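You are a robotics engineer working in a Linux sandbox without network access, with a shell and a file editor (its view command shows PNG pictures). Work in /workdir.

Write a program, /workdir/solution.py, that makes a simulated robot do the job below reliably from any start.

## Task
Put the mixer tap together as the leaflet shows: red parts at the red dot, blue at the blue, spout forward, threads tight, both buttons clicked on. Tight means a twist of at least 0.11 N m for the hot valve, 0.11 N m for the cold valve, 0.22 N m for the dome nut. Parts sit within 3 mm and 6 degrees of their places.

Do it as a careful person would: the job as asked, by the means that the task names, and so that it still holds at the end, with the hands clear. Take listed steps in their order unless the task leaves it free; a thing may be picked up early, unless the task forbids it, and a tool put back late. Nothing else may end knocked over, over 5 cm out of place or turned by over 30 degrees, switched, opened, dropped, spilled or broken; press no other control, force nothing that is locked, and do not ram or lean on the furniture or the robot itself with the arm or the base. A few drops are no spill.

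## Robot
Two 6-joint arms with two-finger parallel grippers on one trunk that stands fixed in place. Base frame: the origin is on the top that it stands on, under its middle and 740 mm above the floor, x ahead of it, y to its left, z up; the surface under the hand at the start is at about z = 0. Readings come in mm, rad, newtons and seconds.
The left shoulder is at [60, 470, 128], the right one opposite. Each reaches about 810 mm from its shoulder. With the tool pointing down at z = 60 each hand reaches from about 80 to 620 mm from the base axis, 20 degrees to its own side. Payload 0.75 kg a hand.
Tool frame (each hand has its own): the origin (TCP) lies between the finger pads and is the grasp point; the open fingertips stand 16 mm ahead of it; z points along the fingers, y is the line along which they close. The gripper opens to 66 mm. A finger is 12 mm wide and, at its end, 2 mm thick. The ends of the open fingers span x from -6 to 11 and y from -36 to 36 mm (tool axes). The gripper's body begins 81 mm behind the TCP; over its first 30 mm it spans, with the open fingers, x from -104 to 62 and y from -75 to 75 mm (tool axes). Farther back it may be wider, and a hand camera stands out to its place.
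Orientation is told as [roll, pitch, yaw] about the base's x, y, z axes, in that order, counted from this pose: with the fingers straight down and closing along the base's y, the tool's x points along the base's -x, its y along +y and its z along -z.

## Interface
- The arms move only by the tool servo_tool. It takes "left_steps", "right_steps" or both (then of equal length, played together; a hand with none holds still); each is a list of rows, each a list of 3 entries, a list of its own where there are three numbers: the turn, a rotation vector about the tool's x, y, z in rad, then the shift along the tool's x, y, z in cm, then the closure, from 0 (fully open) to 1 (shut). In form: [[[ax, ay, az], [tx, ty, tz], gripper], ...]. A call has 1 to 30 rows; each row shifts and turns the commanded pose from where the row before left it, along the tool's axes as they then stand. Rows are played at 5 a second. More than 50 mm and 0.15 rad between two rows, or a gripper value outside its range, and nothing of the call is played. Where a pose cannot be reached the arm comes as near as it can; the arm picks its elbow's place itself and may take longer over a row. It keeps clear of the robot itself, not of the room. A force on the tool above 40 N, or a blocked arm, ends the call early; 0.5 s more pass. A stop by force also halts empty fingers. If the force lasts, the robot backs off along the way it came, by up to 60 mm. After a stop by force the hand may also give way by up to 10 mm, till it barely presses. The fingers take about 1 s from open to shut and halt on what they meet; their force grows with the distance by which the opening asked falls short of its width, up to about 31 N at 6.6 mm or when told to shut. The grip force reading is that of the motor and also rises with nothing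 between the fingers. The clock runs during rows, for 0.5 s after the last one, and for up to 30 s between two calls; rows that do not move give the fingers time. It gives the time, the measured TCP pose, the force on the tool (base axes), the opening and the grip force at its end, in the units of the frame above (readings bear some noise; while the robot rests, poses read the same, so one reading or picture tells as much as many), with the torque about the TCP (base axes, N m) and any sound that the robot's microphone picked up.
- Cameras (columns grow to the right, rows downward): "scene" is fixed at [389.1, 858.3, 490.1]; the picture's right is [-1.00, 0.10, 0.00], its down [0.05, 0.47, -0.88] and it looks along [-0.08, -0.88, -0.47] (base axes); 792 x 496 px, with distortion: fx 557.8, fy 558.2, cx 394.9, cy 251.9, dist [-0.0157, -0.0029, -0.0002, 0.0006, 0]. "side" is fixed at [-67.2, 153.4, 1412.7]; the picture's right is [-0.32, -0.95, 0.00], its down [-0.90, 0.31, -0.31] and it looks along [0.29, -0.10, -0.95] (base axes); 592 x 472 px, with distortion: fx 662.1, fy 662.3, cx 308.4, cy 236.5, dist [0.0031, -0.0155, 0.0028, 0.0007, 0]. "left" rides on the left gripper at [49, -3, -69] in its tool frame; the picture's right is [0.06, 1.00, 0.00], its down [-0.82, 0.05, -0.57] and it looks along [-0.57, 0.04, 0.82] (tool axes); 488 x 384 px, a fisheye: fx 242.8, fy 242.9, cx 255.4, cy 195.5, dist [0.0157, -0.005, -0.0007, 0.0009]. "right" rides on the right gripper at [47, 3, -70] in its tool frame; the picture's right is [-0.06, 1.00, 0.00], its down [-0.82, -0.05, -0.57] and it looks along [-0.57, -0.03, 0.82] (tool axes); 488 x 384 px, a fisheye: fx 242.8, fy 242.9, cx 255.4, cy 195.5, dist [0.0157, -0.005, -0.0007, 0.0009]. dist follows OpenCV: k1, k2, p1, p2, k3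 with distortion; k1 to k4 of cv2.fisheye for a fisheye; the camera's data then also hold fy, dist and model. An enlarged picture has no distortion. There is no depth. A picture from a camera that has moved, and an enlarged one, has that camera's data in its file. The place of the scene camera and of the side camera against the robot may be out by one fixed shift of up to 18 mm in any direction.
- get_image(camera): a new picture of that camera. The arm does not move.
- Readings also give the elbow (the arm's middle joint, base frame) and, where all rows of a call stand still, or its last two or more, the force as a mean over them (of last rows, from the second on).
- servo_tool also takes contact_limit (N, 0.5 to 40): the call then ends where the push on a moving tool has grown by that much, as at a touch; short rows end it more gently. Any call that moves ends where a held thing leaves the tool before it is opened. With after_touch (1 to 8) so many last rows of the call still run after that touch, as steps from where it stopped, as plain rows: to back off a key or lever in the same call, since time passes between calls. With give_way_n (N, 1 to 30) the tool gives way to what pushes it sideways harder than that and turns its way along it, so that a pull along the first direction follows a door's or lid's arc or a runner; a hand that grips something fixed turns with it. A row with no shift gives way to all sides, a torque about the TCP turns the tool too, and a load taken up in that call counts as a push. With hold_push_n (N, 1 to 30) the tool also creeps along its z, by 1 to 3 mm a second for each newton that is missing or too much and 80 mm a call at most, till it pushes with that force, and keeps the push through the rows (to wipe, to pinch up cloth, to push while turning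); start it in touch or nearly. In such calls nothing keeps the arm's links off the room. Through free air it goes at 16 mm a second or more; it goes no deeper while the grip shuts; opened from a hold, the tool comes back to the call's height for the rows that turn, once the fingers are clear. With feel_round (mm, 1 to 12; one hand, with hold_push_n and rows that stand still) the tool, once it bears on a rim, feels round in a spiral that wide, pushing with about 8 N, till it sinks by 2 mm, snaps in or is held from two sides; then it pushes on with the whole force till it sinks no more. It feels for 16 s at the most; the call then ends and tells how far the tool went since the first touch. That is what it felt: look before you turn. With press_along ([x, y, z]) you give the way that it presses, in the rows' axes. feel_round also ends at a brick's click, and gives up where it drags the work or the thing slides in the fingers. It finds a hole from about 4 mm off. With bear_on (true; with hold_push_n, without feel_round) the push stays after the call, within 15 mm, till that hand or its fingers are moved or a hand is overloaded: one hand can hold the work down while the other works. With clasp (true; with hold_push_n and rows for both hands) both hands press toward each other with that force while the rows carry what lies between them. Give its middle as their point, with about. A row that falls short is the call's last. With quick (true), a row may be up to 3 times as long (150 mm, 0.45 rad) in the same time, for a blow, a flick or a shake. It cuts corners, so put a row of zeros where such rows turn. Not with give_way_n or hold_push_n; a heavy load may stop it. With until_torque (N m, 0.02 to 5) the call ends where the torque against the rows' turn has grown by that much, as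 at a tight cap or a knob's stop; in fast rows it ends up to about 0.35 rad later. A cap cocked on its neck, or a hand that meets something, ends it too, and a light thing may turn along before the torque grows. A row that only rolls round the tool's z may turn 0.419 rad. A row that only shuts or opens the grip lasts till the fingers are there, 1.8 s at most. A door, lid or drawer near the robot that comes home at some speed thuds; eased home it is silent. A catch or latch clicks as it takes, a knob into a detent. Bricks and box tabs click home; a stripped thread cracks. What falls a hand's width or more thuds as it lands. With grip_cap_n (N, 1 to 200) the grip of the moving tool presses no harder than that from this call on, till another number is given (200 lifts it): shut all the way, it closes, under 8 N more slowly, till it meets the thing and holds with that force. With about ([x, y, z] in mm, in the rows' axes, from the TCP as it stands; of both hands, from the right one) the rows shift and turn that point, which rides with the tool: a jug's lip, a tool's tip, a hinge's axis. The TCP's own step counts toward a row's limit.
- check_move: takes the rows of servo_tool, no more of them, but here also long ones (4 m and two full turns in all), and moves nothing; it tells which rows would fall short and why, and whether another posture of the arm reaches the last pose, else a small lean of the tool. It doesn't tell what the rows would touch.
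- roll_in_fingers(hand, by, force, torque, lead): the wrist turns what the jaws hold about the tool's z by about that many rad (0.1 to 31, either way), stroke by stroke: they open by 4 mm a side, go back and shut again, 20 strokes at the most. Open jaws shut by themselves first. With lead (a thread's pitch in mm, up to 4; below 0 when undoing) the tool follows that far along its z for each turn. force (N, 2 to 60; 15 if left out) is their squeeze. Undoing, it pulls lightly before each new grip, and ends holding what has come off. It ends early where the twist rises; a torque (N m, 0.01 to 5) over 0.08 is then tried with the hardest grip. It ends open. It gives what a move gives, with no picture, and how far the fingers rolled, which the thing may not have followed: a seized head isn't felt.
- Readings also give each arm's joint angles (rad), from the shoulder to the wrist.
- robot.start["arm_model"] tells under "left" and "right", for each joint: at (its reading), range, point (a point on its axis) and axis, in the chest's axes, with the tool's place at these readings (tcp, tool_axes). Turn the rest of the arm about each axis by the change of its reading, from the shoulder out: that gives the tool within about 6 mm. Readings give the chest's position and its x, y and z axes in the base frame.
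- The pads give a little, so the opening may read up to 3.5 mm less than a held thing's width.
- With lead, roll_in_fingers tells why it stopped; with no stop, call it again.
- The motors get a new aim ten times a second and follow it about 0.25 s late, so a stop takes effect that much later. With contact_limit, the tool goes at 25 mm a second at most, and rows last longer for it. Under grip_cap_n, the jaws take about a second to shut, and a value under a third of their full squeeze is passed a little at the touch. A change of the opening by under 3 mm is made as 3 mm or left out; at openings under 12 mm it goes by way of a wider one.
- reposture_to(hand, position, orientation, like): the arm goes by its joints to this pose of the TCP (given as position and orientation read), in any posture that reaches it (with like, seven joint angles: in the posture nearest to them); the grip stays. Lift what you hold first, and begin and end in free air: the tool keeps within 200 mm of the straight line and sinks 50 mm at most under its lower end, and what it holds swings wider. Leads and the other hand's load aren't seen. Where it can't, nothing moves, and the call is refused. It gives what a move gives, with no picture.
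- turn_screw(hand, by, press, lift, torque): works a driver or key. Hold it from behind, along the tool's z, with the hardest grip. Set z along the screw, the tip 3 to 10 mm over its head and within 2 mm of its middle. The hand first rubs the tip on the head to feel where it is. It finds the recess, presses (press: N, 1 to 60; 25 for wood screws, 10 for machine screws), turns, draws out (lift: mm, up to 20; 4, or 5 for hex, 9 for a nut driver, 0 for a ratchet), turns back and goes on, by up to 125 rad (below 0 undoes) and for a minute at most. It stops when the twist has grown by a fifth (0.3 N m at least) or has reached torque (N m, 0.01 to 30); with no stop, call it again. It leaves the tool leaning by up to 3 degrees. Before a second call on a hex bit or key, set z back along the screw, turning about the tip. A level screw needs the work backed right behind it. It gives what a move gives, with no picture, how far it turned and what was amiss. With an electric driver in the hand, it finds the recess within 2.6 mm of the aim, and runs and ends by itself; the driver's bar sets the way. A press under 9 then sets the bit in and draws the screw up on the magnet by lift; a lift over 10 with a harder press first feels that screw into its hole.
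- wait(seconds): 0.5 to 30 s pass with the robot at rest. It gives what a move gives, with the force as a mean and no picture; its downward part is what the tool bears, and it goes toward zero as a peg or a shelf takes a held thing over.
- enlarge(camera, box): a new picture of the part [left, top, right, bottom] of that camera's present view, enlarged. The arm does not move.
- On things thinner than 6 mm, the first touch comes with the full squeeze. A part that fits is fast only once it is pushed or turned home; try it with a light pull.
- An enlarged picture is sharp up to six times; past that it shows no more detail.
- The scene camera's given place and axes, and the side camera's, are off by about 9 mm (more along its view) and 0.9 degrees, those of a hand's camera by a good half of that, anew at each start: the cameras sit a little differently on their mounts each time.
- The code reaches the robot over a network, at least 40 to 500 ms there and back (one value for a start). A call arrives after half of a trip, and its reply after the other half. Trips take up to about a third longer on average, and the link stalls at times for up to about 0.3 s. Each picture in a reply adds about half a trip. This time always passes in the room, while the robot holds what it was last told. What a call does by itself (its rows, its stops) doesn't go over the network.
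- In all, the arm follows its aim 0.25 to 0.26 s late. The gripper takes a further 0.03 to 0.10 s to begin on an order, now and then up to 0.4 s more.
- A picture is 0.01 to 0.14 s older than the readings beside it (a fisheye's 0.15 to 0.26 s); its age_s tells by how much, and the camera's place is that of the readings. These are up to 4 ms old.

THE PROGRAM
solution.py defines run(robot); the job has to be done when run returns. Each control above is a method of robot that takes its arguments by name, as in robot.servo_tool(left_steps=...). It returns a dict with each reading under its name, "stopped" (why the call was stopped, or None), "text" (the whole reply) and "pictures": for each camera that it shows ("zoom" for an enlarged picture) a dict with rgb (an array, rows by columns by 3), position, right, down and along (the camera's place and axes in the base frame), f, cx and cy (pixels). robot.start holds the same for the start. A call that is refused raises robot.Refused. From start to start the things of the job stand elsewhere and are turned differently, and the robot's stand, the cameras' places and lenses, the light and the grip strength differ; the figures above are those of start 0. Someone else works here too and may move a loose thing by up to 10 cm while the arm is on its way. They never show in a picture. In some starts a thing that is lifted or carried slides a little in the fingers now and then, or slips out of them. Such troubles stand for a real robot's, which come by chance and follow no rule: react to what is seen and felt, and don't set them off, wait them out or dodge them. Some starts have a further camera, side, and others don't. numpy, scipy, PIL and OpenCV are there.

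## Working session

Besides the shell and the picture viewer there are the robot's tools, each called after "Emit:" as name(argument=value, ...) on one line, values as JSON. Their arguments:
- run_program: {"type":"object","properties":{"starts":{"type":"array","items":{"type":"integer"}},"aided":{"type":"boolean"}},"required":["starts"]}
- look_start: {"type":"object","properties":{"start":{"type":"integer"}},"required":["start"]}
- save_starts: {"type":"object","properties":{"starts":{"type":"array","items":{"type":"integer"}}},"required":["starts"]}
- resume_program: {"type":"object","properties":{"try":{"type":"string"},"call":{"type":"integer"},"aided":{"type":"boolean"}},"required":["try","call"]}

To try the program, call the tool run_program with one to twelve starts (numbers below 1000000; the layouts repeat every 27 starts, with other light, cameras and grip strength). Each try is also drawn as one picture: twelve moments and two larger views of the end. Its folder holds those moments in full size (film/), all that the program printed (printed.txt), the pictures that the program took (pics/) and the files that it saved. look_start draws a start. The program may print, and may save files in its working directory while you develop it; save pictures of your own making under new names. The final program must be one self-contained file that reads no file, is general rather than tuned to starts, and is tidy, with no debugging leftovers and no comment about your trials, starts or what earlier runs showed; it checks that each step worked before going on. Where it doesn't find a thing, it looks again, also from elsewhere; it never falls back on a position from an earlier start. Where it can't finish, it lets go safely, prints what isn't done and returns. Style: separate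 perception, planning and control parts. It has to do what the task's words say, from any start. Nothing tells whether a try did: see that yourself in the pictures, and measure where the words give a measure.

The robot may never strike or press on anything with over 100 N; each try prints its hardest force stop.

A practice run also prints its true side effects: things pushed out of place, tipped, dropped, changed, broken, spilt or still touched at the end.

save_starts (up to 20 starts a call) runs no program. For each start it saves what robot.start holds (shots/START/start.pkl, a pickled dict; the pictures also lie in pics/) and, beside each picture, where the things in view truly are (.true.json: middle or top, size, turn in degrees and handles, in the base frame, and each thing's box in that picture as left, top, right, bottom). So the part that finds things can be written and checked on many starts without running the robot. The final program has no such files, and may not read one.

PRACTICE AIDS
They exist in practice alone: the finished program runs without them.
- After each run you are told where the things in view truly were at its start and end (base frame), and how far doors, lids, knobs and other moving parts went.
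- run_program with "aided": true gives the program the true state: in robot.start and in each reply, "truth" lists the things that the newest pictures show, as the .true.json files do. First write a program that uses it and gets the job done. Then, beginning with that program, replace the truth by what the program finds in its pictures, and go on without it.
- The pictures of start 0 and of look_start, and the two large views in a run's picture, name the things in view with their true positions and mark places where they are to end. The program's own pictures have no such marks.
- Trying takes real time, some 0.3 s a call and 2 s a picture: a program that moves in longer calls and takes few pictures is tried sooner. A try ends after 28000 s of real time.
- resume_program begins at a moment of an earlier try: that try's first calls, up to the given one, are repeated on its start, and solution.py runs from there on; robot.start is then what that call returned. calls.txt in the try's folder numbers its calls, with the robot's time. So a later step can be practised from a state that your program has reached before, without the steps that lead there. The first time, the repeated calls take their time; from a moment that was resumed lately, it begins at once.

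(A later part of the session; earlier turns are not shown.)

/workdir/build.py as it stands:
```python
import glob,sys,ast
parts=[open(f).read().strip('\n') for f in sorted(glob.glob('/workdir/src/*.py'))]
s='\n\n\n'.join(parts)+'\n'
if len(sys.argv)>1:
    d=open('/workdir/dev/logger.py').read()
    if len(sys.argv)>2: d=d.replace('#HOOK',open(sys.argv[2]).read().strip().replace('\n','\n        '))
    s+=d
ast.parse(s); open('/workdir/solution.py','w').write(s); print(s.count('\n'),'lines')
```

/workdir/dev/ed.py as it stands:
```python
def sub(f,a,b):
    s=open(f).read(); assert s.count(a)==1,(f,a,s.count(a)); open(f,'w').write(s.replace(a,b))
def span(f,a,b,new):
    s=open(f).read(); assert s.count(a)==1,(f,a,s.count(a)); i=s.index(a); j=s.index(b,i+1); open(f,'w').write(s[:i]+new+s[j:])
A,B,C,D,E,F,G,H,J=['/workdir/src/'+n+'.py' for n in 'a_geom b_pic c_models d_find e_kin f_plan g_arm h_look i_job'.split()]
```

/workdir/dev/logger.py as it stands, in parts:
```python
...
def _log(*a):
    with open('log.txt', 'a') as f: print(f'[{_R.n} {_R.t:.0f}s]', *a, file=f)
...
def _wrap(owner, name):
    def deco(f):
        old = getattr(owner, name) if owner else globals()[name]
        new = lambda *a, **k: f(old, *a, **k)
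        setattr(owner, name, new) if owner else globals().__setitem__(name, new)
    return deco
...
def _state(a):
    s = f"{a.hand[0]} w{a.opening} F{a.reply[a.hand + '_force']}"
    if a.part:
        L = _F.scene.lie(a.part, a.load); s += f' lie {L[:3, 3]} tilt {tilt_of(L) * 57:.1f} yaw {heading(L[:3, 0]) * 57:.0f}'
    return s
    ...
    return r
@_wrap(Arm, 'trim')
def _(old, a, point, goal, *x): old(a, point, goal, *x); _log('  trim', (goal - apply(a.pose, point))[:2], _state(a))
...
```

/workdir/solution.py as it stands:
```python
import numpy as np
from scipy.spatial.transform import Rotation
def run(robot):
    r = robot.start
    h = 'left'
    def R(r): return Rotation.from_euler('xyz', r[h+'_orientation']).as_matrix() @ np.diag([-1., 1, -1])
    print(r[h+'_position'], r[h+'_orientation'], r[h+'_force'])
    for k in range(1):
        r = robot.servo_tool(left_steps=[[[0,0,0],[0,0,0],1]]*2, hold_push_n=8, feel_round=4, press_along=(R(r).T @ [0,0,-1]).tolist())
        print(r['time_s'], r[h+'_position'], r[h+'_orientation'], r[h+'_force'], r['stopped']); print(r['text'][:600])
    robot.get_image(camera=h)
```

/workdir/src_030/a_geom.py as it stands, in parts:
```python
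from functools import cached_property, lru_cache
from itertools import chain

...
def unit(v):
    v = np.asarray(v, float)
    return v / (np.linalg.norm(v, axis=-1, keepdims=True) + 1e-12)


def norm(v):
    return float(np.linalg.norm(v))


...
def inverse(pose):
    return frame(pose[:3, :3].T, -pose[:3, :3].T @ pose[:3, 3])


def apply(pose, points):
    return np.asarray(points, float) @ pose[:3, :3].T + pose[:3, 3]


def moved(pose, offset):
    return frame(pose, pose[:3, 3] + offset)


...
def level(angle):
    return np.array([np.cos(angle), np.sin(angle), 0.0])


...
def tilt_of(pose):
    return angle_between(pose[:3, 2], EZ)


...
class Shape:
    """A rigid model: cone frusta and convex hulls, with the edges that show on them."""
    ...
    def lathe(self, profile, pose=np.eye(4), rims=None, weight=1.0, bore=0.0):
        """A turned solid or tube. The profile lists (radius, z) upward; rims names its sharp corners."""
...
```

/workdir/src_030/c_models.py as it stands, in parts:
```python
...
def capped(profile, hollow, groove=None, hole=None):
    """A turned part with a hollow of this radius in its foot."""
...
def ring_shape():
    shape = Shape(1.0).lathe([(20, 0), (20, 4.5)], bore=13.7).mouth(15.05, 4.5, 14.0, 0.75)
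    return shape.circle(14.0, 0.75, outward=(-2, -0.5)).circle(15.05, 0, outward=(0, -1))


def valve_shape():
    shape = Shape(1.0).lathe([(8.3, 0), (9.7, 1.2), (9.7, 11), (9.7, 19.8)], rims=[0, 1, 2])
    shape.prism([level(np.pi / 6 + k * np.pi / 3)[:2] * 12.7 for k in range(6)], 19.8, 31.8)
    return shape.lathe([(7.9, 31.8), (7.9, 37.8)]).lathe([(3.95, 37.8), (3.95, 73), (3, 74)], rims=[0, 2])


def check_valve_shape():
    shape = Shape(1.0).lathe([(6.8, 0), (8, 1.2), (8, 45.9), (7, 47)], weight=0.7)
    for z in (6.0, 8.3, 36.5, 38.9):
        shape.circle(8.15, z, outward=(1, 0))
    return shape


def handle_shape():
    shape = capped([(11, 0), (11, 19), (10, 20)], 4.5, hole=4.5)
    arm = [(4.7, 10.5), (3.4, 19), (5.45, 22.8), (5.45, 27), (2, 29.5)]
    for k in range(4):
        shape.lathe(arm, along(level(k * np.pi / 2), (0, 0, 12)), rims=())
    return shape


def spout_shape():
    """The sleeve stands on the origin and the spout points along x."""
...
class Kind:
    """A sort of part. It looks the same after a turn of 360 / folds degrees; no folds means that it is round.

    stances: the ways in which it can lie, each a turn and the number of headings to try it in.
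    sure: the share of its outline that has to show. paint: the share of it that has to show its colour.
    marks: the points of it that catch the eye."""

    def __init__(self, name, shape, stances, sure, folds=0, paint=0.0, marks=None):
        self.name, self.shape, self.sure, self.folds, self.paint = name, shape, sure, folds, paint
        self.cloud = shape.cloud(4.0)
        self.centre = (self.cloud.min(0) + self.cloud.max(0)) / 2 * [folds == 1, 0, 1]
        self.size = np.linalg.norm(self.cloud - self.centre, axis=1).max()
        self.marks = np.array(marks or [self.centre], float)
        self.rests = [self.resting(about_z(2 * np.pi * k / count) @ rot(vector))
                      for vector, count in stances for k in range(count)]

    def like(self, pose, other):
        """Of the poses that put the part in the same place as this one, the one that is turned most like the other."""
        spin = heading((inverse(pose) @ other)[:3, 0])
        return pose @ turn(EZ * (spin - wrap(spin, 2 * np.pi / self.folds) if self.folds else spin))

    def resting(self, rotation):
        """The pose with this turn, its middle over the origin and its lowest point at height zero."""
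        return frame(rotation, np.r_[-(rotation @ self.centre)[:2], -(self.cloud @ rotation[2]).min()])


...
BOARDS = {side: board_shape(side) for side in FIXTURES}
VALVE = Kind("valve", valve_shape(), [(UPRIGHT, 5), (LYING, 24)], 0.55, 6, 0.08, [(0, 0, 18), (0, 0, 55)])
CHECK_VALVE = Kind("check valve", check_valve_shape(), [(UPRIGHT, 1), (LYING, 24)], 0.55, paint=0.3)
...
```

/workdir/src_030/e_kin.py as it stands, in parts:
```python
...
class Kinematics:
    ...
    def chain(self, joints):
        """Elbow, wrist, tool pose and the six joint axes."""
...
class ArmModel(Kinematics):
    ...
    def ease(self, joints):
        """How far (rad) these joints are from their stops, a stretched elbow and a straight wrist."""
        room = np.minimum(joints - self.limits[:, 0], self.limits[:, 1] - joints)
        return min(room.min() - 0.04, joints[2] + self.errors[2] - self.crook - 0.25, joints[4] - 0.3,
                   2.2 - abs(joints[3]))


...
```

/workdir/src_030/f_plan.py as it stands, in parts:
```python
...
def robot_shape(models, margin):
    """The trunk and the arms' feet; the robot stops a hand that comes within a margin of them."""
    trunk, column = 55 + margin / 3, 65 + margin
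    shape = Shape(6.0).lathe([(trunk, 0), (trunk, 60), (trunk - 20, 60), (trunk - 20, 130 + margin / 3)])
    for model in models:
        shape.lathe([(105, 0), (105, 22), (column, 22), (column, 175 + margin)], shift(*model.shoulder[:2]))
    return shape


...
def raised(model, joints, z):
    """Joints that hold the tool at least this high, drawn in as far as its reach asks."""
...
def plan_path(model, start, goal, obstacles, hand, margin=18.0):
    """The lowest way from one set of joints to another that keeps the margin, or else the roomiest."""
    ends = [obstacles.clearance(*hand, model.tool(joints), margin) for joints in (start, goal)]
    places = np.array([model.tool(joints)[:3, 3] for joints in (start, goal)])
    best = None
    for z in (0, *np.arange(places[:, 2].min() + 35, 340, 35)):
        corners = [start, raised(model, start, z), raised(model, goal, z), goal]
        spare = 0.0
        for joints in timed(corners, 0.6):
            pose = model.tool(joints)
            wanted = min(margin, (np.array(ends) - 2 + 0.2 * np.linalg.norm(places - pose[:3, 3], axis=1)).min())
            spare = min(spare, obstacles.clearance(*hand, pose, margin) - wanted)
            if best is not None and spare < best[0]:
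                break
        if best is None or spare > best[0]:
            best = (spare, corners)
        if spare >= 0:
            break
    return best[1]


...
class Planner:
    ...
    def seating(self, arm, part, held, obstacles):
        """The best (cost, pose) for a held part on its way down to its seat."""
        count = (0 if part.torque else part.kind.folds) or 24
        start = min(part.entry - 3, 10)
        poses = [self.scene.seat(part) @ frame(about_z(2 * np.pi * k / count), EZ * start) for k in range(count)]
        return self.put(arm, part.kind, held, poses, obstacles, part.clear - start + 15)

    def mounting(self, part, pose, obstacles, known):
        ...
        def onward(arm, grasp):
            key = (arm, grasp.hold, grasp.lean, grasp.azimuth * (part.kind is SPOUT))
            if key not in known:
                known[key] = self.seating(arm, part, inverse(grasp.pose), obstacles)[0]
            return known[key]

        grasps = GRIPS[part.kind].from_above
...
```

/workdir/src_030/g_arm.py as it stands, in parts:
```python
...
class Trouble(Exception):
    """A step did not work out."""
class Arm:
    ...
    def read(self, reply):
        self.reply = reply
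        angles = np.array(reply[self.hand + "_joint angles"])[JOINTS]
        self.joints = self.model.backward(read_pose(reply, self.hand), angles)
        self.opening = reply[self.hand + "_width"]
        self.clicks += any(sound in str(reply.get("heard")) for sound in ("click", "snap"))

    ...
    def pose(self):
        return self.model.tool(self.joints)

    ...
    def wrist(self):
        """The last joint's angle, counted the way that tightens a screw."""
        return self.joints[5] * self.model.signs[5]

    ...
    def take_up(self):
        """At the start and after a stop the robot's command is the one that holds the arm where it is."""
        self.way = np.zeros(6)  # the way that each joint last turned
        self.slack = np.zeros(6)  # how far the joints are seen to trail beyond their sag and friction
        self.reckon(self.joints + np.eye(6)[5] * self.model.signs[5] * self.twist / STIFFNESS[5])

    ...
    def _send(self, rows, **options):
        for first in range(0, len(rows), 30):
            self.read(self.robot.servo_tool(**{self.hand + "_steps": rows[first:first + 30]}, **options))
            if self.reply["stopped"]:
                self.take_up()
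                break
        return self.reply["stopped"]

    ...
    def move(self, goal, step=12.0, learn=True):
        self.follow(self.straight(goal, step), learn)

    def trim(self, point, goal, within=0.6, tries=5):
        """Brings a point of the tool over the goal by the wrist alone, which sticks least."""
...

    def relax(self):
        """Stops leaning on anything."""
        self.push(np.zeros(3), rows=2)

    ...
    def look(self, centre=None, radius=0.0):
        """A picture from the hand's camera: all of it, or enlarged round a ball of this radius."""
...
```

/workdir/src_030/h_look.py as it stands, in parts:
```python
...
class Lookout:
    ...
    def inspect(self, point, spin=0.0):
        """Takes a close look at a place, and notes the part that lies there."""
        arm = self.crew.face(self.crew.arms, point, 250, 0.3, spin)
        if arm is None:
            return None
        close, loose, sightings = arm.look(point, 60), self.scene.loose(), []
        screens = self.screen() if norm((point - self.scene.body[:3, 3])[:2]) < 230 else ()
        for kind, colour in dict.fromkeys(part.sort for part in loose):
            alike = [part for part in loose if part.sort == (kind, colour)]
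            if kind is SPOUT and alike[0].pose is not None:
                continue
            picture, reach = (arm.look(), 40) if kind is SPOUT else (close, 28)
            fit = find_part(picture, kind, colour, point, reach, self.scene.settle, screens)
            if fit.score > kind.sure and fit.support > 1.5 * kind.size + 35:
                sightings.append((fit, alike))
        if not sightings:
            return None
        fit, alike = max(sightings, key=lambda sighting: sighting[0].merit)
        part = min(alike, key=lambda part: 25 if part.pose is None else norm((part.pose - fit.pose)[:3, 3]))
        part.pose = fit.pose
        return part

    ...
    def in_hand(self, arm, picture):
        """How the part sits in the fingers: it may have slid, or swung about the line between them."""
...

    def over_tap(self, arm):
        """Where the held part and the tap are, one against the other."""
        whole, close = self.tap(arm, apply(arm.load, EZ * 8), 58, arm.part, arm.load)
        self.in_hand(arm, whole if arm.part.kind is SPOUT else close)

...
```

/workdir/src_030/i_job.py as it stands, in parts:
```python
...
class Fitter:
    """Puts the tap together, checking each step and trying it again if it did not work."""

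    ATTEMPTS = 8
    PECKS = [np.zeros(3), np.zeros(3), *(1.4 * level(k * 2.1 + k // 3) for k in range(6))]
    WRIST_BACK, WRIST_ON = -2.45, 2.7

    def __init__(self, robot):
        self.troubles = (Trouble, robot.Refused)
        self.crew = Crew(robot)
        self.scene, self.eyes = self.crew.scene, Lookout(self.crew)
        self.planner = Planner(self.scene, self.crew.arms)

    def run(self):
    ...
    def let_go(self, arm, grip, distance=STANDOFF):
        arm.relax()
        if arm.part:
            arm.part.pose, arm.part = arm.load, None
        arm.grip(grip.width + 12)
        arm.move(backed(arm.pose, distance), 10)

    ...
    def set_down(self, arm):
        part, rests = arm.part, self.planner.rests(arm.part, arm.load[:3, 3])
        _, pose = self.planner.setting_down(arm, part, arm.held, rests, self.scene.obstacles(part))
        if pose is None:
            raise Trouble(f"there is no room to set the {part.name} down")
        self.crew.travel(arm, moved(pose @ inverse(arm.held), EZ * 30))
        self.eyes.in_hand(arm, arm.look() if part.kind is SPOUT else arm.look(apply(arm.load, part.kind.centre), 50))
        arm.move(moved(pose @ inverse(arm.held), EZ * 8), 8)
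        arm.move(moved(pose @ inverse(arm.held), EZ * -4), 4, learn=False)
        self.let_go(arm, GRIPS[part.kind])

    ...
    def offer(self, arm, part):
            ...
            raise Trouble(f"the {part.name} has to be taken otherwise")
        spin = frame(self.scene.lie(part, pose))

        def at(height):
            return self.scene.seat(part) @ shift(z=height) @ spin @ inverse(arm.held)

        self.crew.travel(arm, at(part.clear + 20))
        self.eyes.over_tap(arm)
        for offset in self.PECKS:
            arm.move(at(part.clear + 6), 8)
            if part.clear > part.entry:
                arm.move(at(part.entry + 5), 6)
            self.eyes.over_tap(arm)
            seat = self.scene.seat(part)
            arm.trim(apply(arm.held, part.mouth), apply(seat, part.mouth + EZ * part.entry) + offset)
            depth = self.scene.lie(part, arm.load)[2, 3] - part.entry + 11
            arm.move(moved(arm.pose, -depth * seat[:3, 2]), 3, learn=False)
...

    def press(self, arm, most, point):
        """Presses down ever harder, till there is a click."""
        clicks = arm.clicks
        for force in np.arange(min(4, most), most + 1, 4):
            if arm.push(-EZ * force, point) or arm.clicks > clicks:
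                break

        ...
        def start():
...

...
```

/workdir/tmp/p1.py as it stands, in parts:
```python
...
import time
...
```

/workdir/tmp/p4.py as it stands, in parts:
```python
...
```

```bash
cd /workdir && cat > tmp/e2.py <<'EOF'
import sys; sys.path.insert(0,'dev')
from ed import *
# least support per kind
sub(C,'''    sure: the share of its outline that has to show. paint: the share of it that has to show its colour.
    marks: the points of it that catch the eye."""

    def __init__(self, name, shape, stances, sure, folds=0, paint=0.0, marks=None):
        self.name, self.shape, self.sure, self.folds, self.paint = name, shape, sure, folds, paint
''','''    sure, least: the share of its outline that has to show, and the number of points on it.
    paint: the share of it that has to show its colour. marks: the points of it that catch the eye."""

    def __init__(self, name, shape, stances, sure, least, folds=0, paint=0.0, marks=None):
        self.name, self.shape, self.folds = name, shape, folds
        self.sure, self.least, self.paint = sure, least, paint
''')
s=open(C).read(); s=s[:s.index('VALVE = Kind(')]+'''MAST = (5, 0, 110), (-125, 0, 500)  # the ends of the pole that leans back from the robot's trunk
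VALVE = Kind("valve", valve_shape(), [(UPRIGHT, 5), (LYING, 24)], 0.55, 100, 6, 0.08, [(0, 0, 18), (0, 0, 55)])
CHECK_VALVE = Kind("check valve", check_valve_shape(), [(UPRIGHT, 1), (LYING, 24)], 0.55, 70, paint=0.3)
RING = Kind("ring", ring_shape(), [(UPRIGHT, 1), (LEANING, 8)], 0.68, 130)
SPOUT = Kind("spout", spout_shape(), [(vector, 32) for vector in (UPRIGHT, (0, 0.26, 0), (1.5, 0, 0), (-1.5, 0, 0))],
             0.45, 160, 1, marks=[(0, 0, 19), (75, 0, 35), (140, 0, 65)])
NUT = Kind("nut", capped([(20.05, 0), (20.05, 29), (15, 34)], 14.5, 26.3), CAP_STANCES, 0.62, 110)
SHROUD = Kind("shroud", capped([(19, 0), (18.05, 24), (15, 27)], 15, 19.4, 4.6), CAP_STANCES, 0.62, 110)
HANDLE = Kind("handle", handle_shape(), [(UPRIGHT, 7), (UPTURNED, 7)], 0.45, 90, 4)
BUTTON = Kind("button", capped([(9, 0), (9, 10.9), (7, 12.9)], 4.5, 6.0), CAP_STANCES + [((0, 0.65, 0), 8)], 0.62, 50,
              paint=0.45)
'''; open(C,'w').write(s)
sub(H,'fit.support > 1.5 * kind.size + 35','fit.support > kind.least')
# mast
sub(F,'''    shape = Shape(6.0).lathe([(trunk, 0), (trunk, 60), (trunk - 20, 60), (trunk - 20, 130 + margin / 3)])
''','''    shape = Shape(6.0).lathe([(trunk, 0), (trunk, 60), (trunk - 20, 60), (trunk - 20, 130 + margin / 3)])
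    shape.rod(*MAST, 16 + margin / 3)
''')
sub(E,'''        """How far (rad) these joints are from their stops, a stretched elbow and a straight wrist."""
        room = np.minimum(joints - self.limits[:, 0], self.limits[:, 1] - joints)
        return min(room.min() - 0.04, joints[2] + self.errors[2] - self.crook - 0.25, joints[4] - 0.3,
                   2.2 - abs(joints[3]))
''','''        """How far (rad) these joints are from their stops, a stretched elbow, a straight wrist and the mast."""
        room = np.minimum(joints - self.limits[:, 0], self.limits[:, 1] - joints).min() - 0.04
        if joints[0] > 1.5:
            forearm = np.linspace(*self.chain(joints)[:2], 10)
            room = min(room, (np.linalg.norm(np.cross(forearm - MAST[0], unit(np.subtract(*MAST))), axis=1).min() - 80) / 150)
        return min(room, joints[2] + self.errors[2] - self.crook - 0.25, joints[4] - 0.3, 2.2 - abs(joints[3]))
''')
sub(F,'''    """The lowest way from one set of joints to another that keeps the margin, or else the roomiest."""''',
'''    """The lowest way from one set of joints to another that keeps the margin, or else the roomiest.

    Near the mast it may have to swing out by the waist before the hand turns."""''')
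sub(F,'''    for z in (0, *np.arange(places[:, 2].min() + 35, 340, 35)):
        corners = [start, raised(model, start, z), raised(model, goal, z), goal]
''','''    waists = (np.pi, 1.3) if max(start[0], goal[0]) > 1.3 else (np.pi,)
    for waist, z in product(waists, (0, *np.arange(places[:, 2].min() + 35, 340, 35))):
        corners = [start, *(np.minimum(raised(model, end, z), [waist, *[np.inf] * 5]) for end in (start, goal)), goal]
''')
sub(A,'from itertools import chain','from itertools import chain, product')
# camera that sees into the seat
sub(F,'''                known[key] = self.seating(arm, part, inverse(grasp.pose), obstacles)[0]
            return known[key]
''','''                known[key] = self.seating(arm, part, inverse(grasp.pose), obstacles)[0]
            return known[key] + 8 * max(0.0, -grasp.lean - 0.55)  # a camera under the hand sees the seat edge-on
''')
# feeling for the way in
sub(G,'''    def relax(self):''','''    def feel(self, direction):
        """Bears on a rim, and feels round on it for the way in."""
        way = (self.pose[:3, :3].T @ direction).tolist()
        self._send([[[0, 0, 0], [0, 0, 0], self.closure]] * 2, hold_push_n=8, feel_round=4, press_along=way)
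        self.take_up()

    def relax(self):''')
sub(J,'''    PECKS = [np.zeros(3), np.zeros(3), *(1.4 * level(k * 2.1 + k // 3) for k in range(6))]
''','')
span(J,'''        for offset in self.PECKS:''','''    def press(self, arm, most, point):''','''        for attempt in range(5):
            arm.move(at(part.clear + 6), 8)
            if part.clear > part.entry:
                arm.move(at(part.entry + 5), 6)
            if self.enter(arm, part, attempt > 0):
                if self.scene.lie(part, arm.load)[2, 3] > 4:
                    arm.move(at(4 if part.torque else -1), 5, learn=False)
                self.press(arm, part.force, arm.held[:3, 3])
                if self.scene.lie(part, arm.load)[2, 3] < part.entry - min(6, part.entry / 3):
                    return self.let_go(arm, GRIPS[part.kind], max(STANDOFF, part.clear + 5))
            arm.move(at(part.clear + 16), 8)
        self.set_down(arm)
        raise Trouble(f"the {part.name} does not go on")

    def enter(self, arm, part, feeling):
        """Lines the held part up by sight and lowers it; tells whether it got past the rim."""
        self.eyes.over_tap(arm)
        seat = self.scene.seat(part)
        arm.trim(apply(arm.held, part.mouth), apply(seat, part.mouth + EZ * part.entry))
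        depth = self.scene.lie(part, arm.load)[2, 3] - part.entry + 11
        arm.move(moved(arm.pose, -depth * seat[:3, 2]), 3, learn=False)
        lie, sunk = self.eyes.held_lie(arm), 3.5
        if feeling and lie[2, 3] > part.entry - sunk and tilt_of(lie) < 0.12:
            arm.feel(-seat[:3, 2])
            lie, sunk = self.eyes.held_lie(arm), min(sunk, part.entry / 3)
        return lie[2, 3] < part.entry - sunk and tilt_of(lie) < 0.15

''')
sub(H,'''    def over_tap(self, arm):''','''    def held_lie(self, arm):
        """A look at the held part, and how it stands to its seat."""
        self.in_hand(arm, arm.look() if arm.part.kind is SPOUT else arm.look(apply(arm.load, EZ * 12), 45))
        return self.scene.lie(arm.part, arm.load)

    def over_tap(self, arm):''')
sub(J,'''        self.eyes.in_hand(arm, arm.look() if part.kind is SPOUT else arm.look(apply(arm.load, part.kind.centre), 50))
''','''        self.eyes.held_lie(arm)
''')
sub('/workdir/dev/logger.py','''@_wrap(Arm, 'trim')''','''@_wrap(Arm, 'feel')
def _(old, a, d): _log('  feel from', _state(a)); old(a, d); _log('  feel to', _state(a))
@_wrap(Arm, 'trim')''')
EOF
python tmp/e2.py && (python tmp/p1.py $(seq 0 13) > tmp/p1_a.txt & python tmp/p1.py $(seq 14 26) > tmp/p1_b.txt; wait); cat tmp/p1_a.txt tmp/p1_b.txt | sed 's/ body.*drag//' | sed -E 's/ [a-z]+:[lr]-?(0|10)\/[0-2]//g' | cut -c1-230; python tmp/p4.py | tail -27
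```

```text
0 0.4 ('right', 0) hv:l65/6 cv:r65/10 STAGE r100/8(7s) s:r35/6 cs:r-20/1
1 0.2 ('right', 0) hv:l55/6 cv:r45/6
2 0.4 ('right', 0) hv: STAGE l100/15 cv:r45/5
3 0.9 ('left', -10) hv:l65/6 cv:r45/6 s:r45/6 dn:l-20/1
4 1.2 ('left', -10) hv:l45/6 cv: STAGE r100/13 cv:l-55/9 cb:r20/2
5 0.4 ('right', 0) hv:l65/6 cv:r65/6 cb: STAGE r100/10
6 0.1 ('left', 0) hv:l65/7 cv:r55/5 s:r35/6
7 0.5 ('left', -10) hv:l65/5 cv: STAGE r-80/16
8 0.4 ('left', 0) hv:l35/6 cv:r55/5 cs:r-20/1 cb:r-20/3
9 0.4 ('right', 0) hv:l55/8 cv: STAGE r100/8(5s)
10 0.8 ('left', -10) hv:l45/6 cv:r55/6
11 0.1 ('right', 0) hv:l65/8 cv:r45/5
12 0.4 ('right', -10) hv:l65/5 cv:r55/8 cv:l55/6 ch:l-20/4
13 0.5 ('right', -10) hv:l65/7 cv:r55/5 cv:l55/6 dn:l-20/1 ch:r-10/3 hb:l20/3
14 0.0 ('right', 0) hv:l65/7 cv:r55/6 cb:r20/3
15 0.1 ('right', 0) hv:l35/6 cv:r55/8 hb:l35/3 cb:r-20/3
16 0.4 ('left', 0) hv:l55/6 cv:r55/6 ch: STAGE r35/9
17 0.7 ('right', 0) hv:l35/5 cv: STAGE r-100/13 cv: STAGE l100/10(11s) ugr:r0/6
18 0.4 ('left', 0) hv:l65/5 cv:r35/5
19 0.6 ('left', 0) hv:l45/5 cv:r65/8 ch:l20/2
20 0.4 ('left', 0) hv:l35/6 cv: STAGE r100/14
21 0.7 ('left', 0) hv:l35/6 cv:r65/6 ch:r-20/2
22 0.3 ('right', 0) hv:l65/7 cv: STAGE r-100/13 hb:l-20/3
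23 0.4 ('right', -10) hv:l65/8 cv:r35/6 cb:r20/2
24 0.2 ('right', 0) hv:l45/6 cv: STAGE r-100/13(3s)
25 1.0 ('right', -20) hv:l35/6 cv:r55/6 hb: STAGE l80/10(26s)
26 0.2 ('right', 0) hv:l-65/12 STAGE l-65/11 cv:r45/5 cb:r-10/3
0 [351. -45.] -r-> [220. -20.] [515, 478]
1 [ 397. -119.] -r-> [230.  20.] [481, 519]
2 [274.  25.] -r-> [230.  10.] [490, 509]
3 [368. -19.] -l-> [240.   0.] [503, 503]
4 [371.   7.] -l-> [220.  20.] [478, 515]
5 [316. -67.] -r-> [220. -30.] [525, 468]
6 [361.  76.] -l-> [220.  10.] [487, 506]
7 [430.  64.] -l-> [210.  30.] [465, 522]
8 [397.  85.] -l-> [200.  20.] [471, 510]
9 [359. -39.] -r-> [220. -20.] [515, 478]
10 [351.  -3.] -l-> [220. -20.] [515, 478]
11 [323. -25.] -r-> [250.   0.] [507, 507]
12 [424. -34.] -r-> [210. -40.] -r-> [210. -10.] [503, 484]
13 [333.   0.] -r-> [240. -10.] [507, 507]
14 [254.  26.] -r-> [200.  20.] [471, 510]
15 [299. -29.] -r-> [240.   0.] [503, 503]
16 [316.  -2.] -l-> [230. -10.] [509, 490]
17 [339.  -8.] -r-> [220.  20.] [478, 515]
18 [379.  88.] -l-> [270.  30.] [488, 542]
19 [331.  43.] -l-> [230.  10.] [490, 509]
20 [311.   5.] -l-> [220. -30.] [525, 468]
21 [338.  56.] -l-> [240.  10.] [494, 513]
22 [341. -45.] -r-> [240.   0.] [503, 503]
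23 [418. -43.] -r-> [240.   0.] [503, 503]
24 [358. -53.] -r-> [230.  20.] [481, 519]
25 [422.  -8.] -r-> [230. -30.] -r-> [200. -10.] [500, 481]
26 [315. -72.] -r-> [240.  10.] [494, 513]
```

```bash
cd /workdir && cat > tmp/hook_feel.py <<'EOF'
_enter, _trim, _off = Fitter.enter, Arm.trim, [np.zeros(3), 0]
def _e(s, arm, part, feeling):
    _off[1] += 1; _off[0] = 0 * EZ if feeling else 2.6 * level(_off[1] * 2.3)
    try: return _enter(s, arm, part, True)
    finally: _off[0] = 0 * EZ
Fitter.enter = _e
Arm.trim = lambda a, p, g, *x: _trim(a, p, g + _off[0], *x)
EOF
python build.py dev tmp/hook_feel.py
```

```text
2519 lines
```

Emit:
run_program(starts=[75,76])

```text
start 75: the program ran to its end; ended at 1426 s after 809 calls; force stops 0; side effects: none; picture: runs/032_start75/film.png
truly, at the start (base frame, mm): tap body middle [338.0, 56.0, 68.0], turned 22.0 degrees; valve shroud middle [379.0, 465.0, 19.0], turned 63.0 degrees; cross handle middle [189.0, 280.0, 18.0], turned 52.0 degrees; glide ring middle [433.0, 366.0, 19.0], turned -97.0 degrees; valve shroud middle [472.0, -223.0, 22.0], turned 42.0 degrees; cross handle middle [232.0, -227.0, 18.0], turned 37.0 degrees; glide ring middle [457.0, -316.0, 19.0], turned -85.0 degrees; check valve middle [274.0, 415.0, 32.0], turned -177.0 degrees; swivel spout middle [320.0, -371.0, 51.0], turned -85.0 degrees; hot valve middle [581.0, 428.0, 11.0], turned 91.0 degrees; hot button middle [177.0, 354.0, 15.0], turned 37.0 degrees; cold valve middle [348.0, -260.0, 19.0], turned 123.0 degrees; cold button middle [73.0, -133.0, 7.0], turned -89.0 degrees; dome nut middle [303.0, 482.0, 22.0], turned 52.0 degrees; drying board middle [324.0, 343.0, 10.0], turned -97.0 degrees; leaflet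 middle [615.0, 70.0, 133.0], turned -90.0 degrees
truly, at the end (base frame, mm): tap body middle [246.0, 19.0, 68.0], turned 24.0 degrees; valve shroud middle [328.0, 56.0, 96.0], turned -44.0 degrees; cross handle middle [328.0, 56.0, 119.0], turned 114.0 degrees; glide ring middle [246.0, 19.0, 77.0], turned -151.0 degrees; valve shroud middle [164.0, -18.0, 96.0], turned 83.0 degrees; cross handle middle [164.0, -19.0, 119.0], turned 23.0 degrees; glide ring middle [246.0, 20.0, 120.0], turned -39.0 degrees; check valve middle [246.0, 19.0, 124.0], turned 124.0 degrees; swivel spout middle [275.0, -46.0, 123.0], turned 24.0 degrees; hot valve middle [164.0, -18.0, 99.0], turned 25.0 degrees; hot button middle [164.0, -18.0, 136.0], turned -23.0 degrees; cold valve middle [328.0, 56.0, 99.0], turned -20.0 degrees; cold button middle [328.0, 56.0, 136.0], turned -34.0 degrees; dome nut middle [246.0, 19.0, 140.0], turned -56.0 degrees; drying board middle [324.0, 344.0, 10.0], turned -97.0 degrees; drying board middle [352.0, -285.0, 21.0], turned -86.0 degrees
The tap is put together.
calls 809 real 1937 s

start 76: the program ran to its end; ended at 1717 s after 885 calls; force stops 2, the hardest at 43 N; side effects: mixer button cold is still touched; picture: runs/032_start76/film.png
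truly, at the start (base frame, mm): tap body middle [341.0, -45.0, 68.0], turned 120.0 degrees; valve shroud middle [320.0, 186.0, 19.0], turned -5.0 degrees; cross handle middle [257.0, 392.0, 18.0], turned 6.0 degrees; glide ring middle [457.0, 370.0, 19.0], turned -83.0 degrees; valve shroud middle [440.0, -247.0, 22.0], turned 87.0 degrees; cross handle middle [105.0, -324.0, 10.0], turned -150.0 degrees; glide ring middle [480.0, -381.0, 19.0], turned -90.0 degrees; check valve middle [549.0, 295.0, 24.0], turned 100.0 degrees; swivel spout middle [339.0, -425.0, 51.0], turned -90.0 degrees; hot valve middle [331.0, 255.0, 19.0], turned 142.0 degrees; hot button middle [243.0, 203.0, 15.0], turned -83.0 degrees; cold valve middle [563.0, -326.0, 11.0], turned 32.0 degrees; cold button middle [182.0, -244.0, 7.0], turned -78.0 degrees; dome nut middle [328.0, 407.0, 25.0], turned 97.0 degrees; drying board middle [357.0, 321.0, 10.0], turned -83.0 degrees; drying board middle [375.0, -345.0, 21.0], turned -90.0 degrees
truly, at the end (base frame, mm): tap body middle [240.0, -22.0, 68.0], turned 118.0 degrees; valve shroud middle [197.0, 57.0, 96.0], turned -56.0 degrees; cross handle middle [197.0, 56.0, 119.0], turned -52.0 degrees; glide ring middle [239.0, -22.0, 120.0], turned -164.0 degrees; valve shroud middle [282.0, -101.0, 96.0], turned 111.0 degrees; cross handle middle [282.0, -102.0, 119.0], turned -142.0 degrees; glide ring middle [239.0, -22.0, 77.0], turned -22.0 degrees; check valve middle [240.0, -22.0, 124.0], turned 49.0 degrees; swivel spout middle [301.0, 13.0, 123.0], turned 120.0 degrees; hot valve middle [282.0, -102.0, 99.0], turned 65.0 degrees; hot button middle [282.0, -102.0, 136.0], turned -39.0 degrees; cold valve middle [197.0, 57.0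, 99.0], turned -15.0 degrees; cold button middle [250.0, -428.0, 279.0], turned -131.0 degrees; dome nut middle [240.0, -22.0, 140.0], turned 33.0 degrees; drying board middle [357.0, 321.0, 10.0], turned -83.0 degrees; drying board middle [377.0, -346.0, 21.0], turned -90.0 degrees
Trying again: the hot valve is not where it was
Trying again: the left hand does not get to where it was sent
Trying again: the left hand does not get to where it was sent
Trying again: the right hand is held off its place
Trying again: there is no room to set the cold button down
Trying again: stopped in row 7 (right hand): the force on the tool passed its limit at 43 N (the readings are from after the stop); the commanded pose is now the measured one
Trying again: there is no room to set the cold button down
Trying again: there is no room to set the cold button down
Trying again: there is no room to set the cold button down
Trying again: there is no room to set the cold button down
Giving up: there is no room to set the cold button down
While standing clear: there is no room to set the cold button down
Not done: cold button
calls 885 real 3448 s
```

```bash
cd /workdir && for s in 75 76; do echo == $s; grep "== offer\|feel\|PRINT\|HEARD\|STOPPED" runs/032_start$s/log.txt | sed 's/the commanded.*//; s/stopped in row . (.* hand)://' | cut -c1-150; done
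```

```text
== 75
[112 242s] == offer  hot valve real 273
[172 360s] STOPPED stopped in row 16 (left hand): the torque grew by the amount asked; 
[218 444s] == offer  cold valve real 514
[231 462s]   feel from l w24.0 F[-1.1, 6.1, 11.4] lie [ 2.3  0.2 17.6] tilt 1.1 yaw -134
[232 468s] STOPPED  it sank and bears again, or is held from two sides; 
[232 468s]   feel to l w24.1 F[2.4, -1.1, 0.5] lie [ 0.6 -0.1  4. ] tilt 1.2 yaw -133
[283 566s] STOPPED  the torque grew by the amount asked; 
[308 595s] == offer  check valve real 702
[338 634s] == offer  lower glide ring real 750
[368 680s] == offer  spout real 807
[395 719s] == offer  upper glide ring real 862
[434 767s] == offer  dome nut real 929
[501 888s] STOPPED  the torque grew by the amount asked; 
[547 953s] == offer  hot shroud real 1291
[560 969s]   feel from r w34.8 F[-0.2, -3.5, 19.0] lie [-1.5  0.7 33.8] tilt 1.9 yaw 60
[561 974s] STOPPED  it sank and bears again, or is held from two sides; 
[561 974s]   feel to r w34.8 F[1.0, 1.1, 0.8] lie [-0.4  0.8 -0.3] tilt 1.7 yaw 59
[577 999s] == offer  cold shroud real 1369
[606 1043s] == offer  hot handle real 1434
[617 1056s]   feel from r w23.6 F[1.1, 2.4, 17.5] lie [-0.5  2.7 28.6] tilt 3.5 yaw -1
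[618 1064s] STOPPED  it sank and bears again, or is held from two sides; 
[618 1064s]   feel to r w23.6 F[0.6, 0.5, 1.6] lie [ 1.4 -0.5  1.8] tilt 3.8 yaw -1
[635 1092s] == offer  cold handle real 1523
[664 1131s] == offer  hot button real 1588
[674 1150s]   feel from l w16.8 F[2.4, -6.4, 6.8] lie [ 1.  -0.5  4.5] tilt 0.9 yaw 0
[675 1158s] STOPPED  it sank and bears again, or is held from two sides; 
[675 1158s]   feel to l w16.8 F[0.0, -2.8, 6.1] lie [ 1.6 -0.7  1. ] tilt 1.4 yaw -0
[680 1164s] HEARD snap
[781 1377s] == offer  cold button real 1864
[797 1398s] HEARD snap
[809 1426s] PRINT The tap is put together.
[809 1426s] PRINT calls 809 real 1937 s
== 76
[91 222s] PRINT Trying again: the hot valve is not where it was
[107 249s] == offer  hot valve real 271
[174 384s] STOPPED stopped in row 30 (right hand): the torque grew by the amount asked; 
[195 412s] == offer  cold valve real 467
[261 548s] STOPPED  the torque grew by the amount asked; 
[278 573s] == offer  check valve real 656
[307 616s] == offer  lower glide ring real 704
[335 661s] == offer  spout real 762
[366 715s] == offer  upper glide ring real 829
[397 763s] == offer  dome nut real 893
[409 780s]   feel from l w38.2 F[2.3, -6.3, 4.2] lie [-3.4  1.4 12.9] tilt 1.6 yaw -75
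[410 785s] STOPPED  it sank and bears again, or is held from two sides; 
[410 785s]   feel to l w38.2 F[0.0, 0.2, 0.3] lie [-0.5 -1.1  5.2] tilt 2.1 yaw -74
[461 887s] STOPPED  the torque grew by the amount asked; 
[501 959s] == offer  hot shroud real 1224
[530 1003s] == offer  cold shroud real 1289
[555 1045s] == offer  hot handle real 1349
[587 1094s] == offer  cold handle real 1428
[600 1111s]   feel from l w23.5 F[-0.7, 2.7, 20.2] lie [ 2.7  0.2 27.8] tilt 1.9 yaw -89
[601 1115s] STOPPED  it sank and bears again, or is held from two sides; 
[601 1115s]   feel to l w23.5 F[0.0, 1.5, -2.2] lie [-0.7  0.5  0.8] tilt 1.4 yaw -89
[620 1144s] == offer  hot button real 1510
[634 1163s]   feel from l w16.5 F[5.8, -13.4, 6.3] lie [-0.   0.2  4.8] tilt 0.7 yaw 15
[635 1182s]   feel to l w16.5 F[2.8, 0.7, 11.8] lie [-0.2 -1.6  0.2] tilt 3.0 yaw 16
[638 1185s] HEARD snap
[641 1189s] PRINT Trying again: the left hand does not get to where it was sent
[644 1193s] PRINT Trying again: the left hand does not get to where it was sent
[670 1236s] STOPPED  the force on the tool passed its limit at 41 N (the readings are from
[682 1256s] == offer  cold button real 1739
[696 1277s]   feel from r w16.8 F[1.6, 8.3, 8.0] lie [-3.4 -4.1  6.2] tilt 0.8 yaw -75
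[697 1288s] STOPPED  it sank and bears again, or is held from two sides; 
[697 1288s]   feel to r w16.3 F[-1.1, -5.2, -0.7] lie [-1.3  0.6 -1.3] tilt 1.5 yaw -75
[702 1294s] PRINT Trying again: the right hand is held off its place
[703 1296s] == offer  cold button real 1828
[714 1312s]   feel from r w16.3 F[0.7, 6.8, 8.8] lie [-2.2  3.3  7. ] tilt 2.3 yaw 75
[715 1330s]   feel to r w15.8 F[-3.9, -11.0, 11.6] lie [-1.2 -1.3  1.5] tilt 3.0 yaw 78
[727 1341s]   feel from r w15.8 F[2.8, 8.8, 9.2] lie [-0.1 -0.7  4.5] tilt 0.5 yaw 74
[728 1359s]   feel to r w15.6 F[-3.4, -4.3, 13.5] lie [1.5 0.3 4.3] tilt 1.0 yaw 75
[740 1369s]   feel from r w15.6 F[2.6, 11.7, 9.8] lie [ 0.  -1.2  4.7] tilt 0.9 yaw 74
[741 1387s]   feel to r w15.6 F[1.8, 8.8, 13.3] lie [-0.4  1.3  4.8] tilt 1.7 yaw 73
[753 1397s]   feel from r w15.6 F[2.8, 10.0, 9.4] lie [-1.4 -1.1  5.1] tilt 0.6 yaw 75
[754 1415s]   feel to r w15.6 F[1.2, -1.6, 8.4] lie [1.5 0.8 5.1] tilt 1.7 yaw 74
[765 1425s]   feel from r w15.6 F[1.2, 9.0, 10.3] lie [0.6 1.9 5.6] tilt 1.2 yaw 75
[766 1442s]   feel to r w15.6 F[-2.7, -10.6, 7.4] lie [-0.2  1.3  5.6] tilt 1.3 yaw 75
[768 1444s] PRINT Trying again: there is no room to set the cold button down
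[770 1447s] == offer  cold button real 2424
[782 1466s]   feel from r w15.6 F[1.2, 8.8, 10.2] lie [2.1 4.4 6.1] tilt 1.5 yaw -164
[783 1484s]   feel to r w15.6 F[0.8, -0.1, 12.5] lie [3.7 7.5 6.1] tilt 2.9 yaw -164
[793 1493s]   feel from r w15.6 F[1.9, 7.1, 12.9] lie [ 0.5 -0.5  6.2] tilt 1.1 yaw -164
[794 1507s] STOPPED  it sank and bears again, or is held from two sides; 
[794 1507s]   feel to r w15.5 F[-3.0, -10.0, -2.2] lie [-2.1  9.4 -2. ] tilt 1.0 yaw -164
[802 1518s]   feel from r w15.5 F[1.1, 2.1, 9.1] lie [-1.3  3.5  5.5] tilt 6.0 yaw -164
[803 1535s]   feel to r w15.5 F[-6.5, -5.1, 10.8] lie [-1.3  5.5  2.5] tilt 4.7 yaw -165
[814 1548s] STOPPED  the force on the tool passed its limit at 43 N (the readings are from
[814 1548s] PRINT Trying again:  the force on the tool passed its limit at 43 N (the readings are from after the stop); 
[816 1550s] == offer  cold button real 2827
[828 1573s]   feel from r w15.5 F[-0.3, -1.2, 9.9] lie [ 0.  -1.9  6.8] tilt 0.3 yaw 103
[829 1591s]   feel to r w15.5 F[1.5, -7.0, 11.4] lie [7.7 3.4 4.1] tilt 0.9 yaw 101
[838 1601s]   feel from r w15.5 F[0.4, -1.4, 13.7] lie [0.2 2.3 6.5] tilt 4.4 yaw 105
[839 1614s]   feel to r w14.6 F[2.2, 9.1, 6.2] lie [-8.5 -3.1  5.6] tilt 3.7 yaw 105
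[847 1621s]   feel from r w14.6 F[-1.4, -2.1, 11.9] lie [0.1 1.6 7.1] tilt 2.6 yaw 105
[848 1639s]   feel to r w14.6 F[-2.7, -4.1, 11.0] lie [-0.6  2.9  7.3] tilt 2.8 yaw 104
[860 1650s]   feel from r w14.6 F[-1.3, -2.3, 14.1] lie [ 3.5 -1.   5.9] tilt 4.5 yaw 105
[861 1667s]   feel to r w14.6 F[-1.5, -6.6, 11.3] lie [ 5.4 -0.3  6.2] tilt 4.6 yaw 103
[870 1676s]   feel from r w14.6 F[-0.6, -5.3, 13.7] lie [0.7 0.6 6.8] tilt 2.0 yaw 104
[871 1693s]   feel to r w14.5 F[-1.3, -9.1, 10.5] lie [ 7.5 -0.3  7.4] tilt 1.5 yaw 104
[873 1695s] PRINT Trying again: there is no room to set the cold button down
[875 1697s] == offer  cold button real 3416
[875 1697s] PRINT Trying again: there is no room to set the cold button down
[877 1700s] == offer  cold button real 3420
[877 1700s] PRINT Trying again: there is no room to set the cold button down
[879 1702s] == offer  cold button real 3424
[879 1702s] PRINT Trying again: there is no room to set the cold button down
[881 1704s] == offer  cold button real 3427
[881 1704s] PRINT Giving up: there is no room to set the cold button down
[883 1706s] PRINT While standing clear: there is no room to set the cold button down
[885 1717s] PRINT Not done: cold button
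[885 1717s] PRINT calls 885 real 3448 s
```

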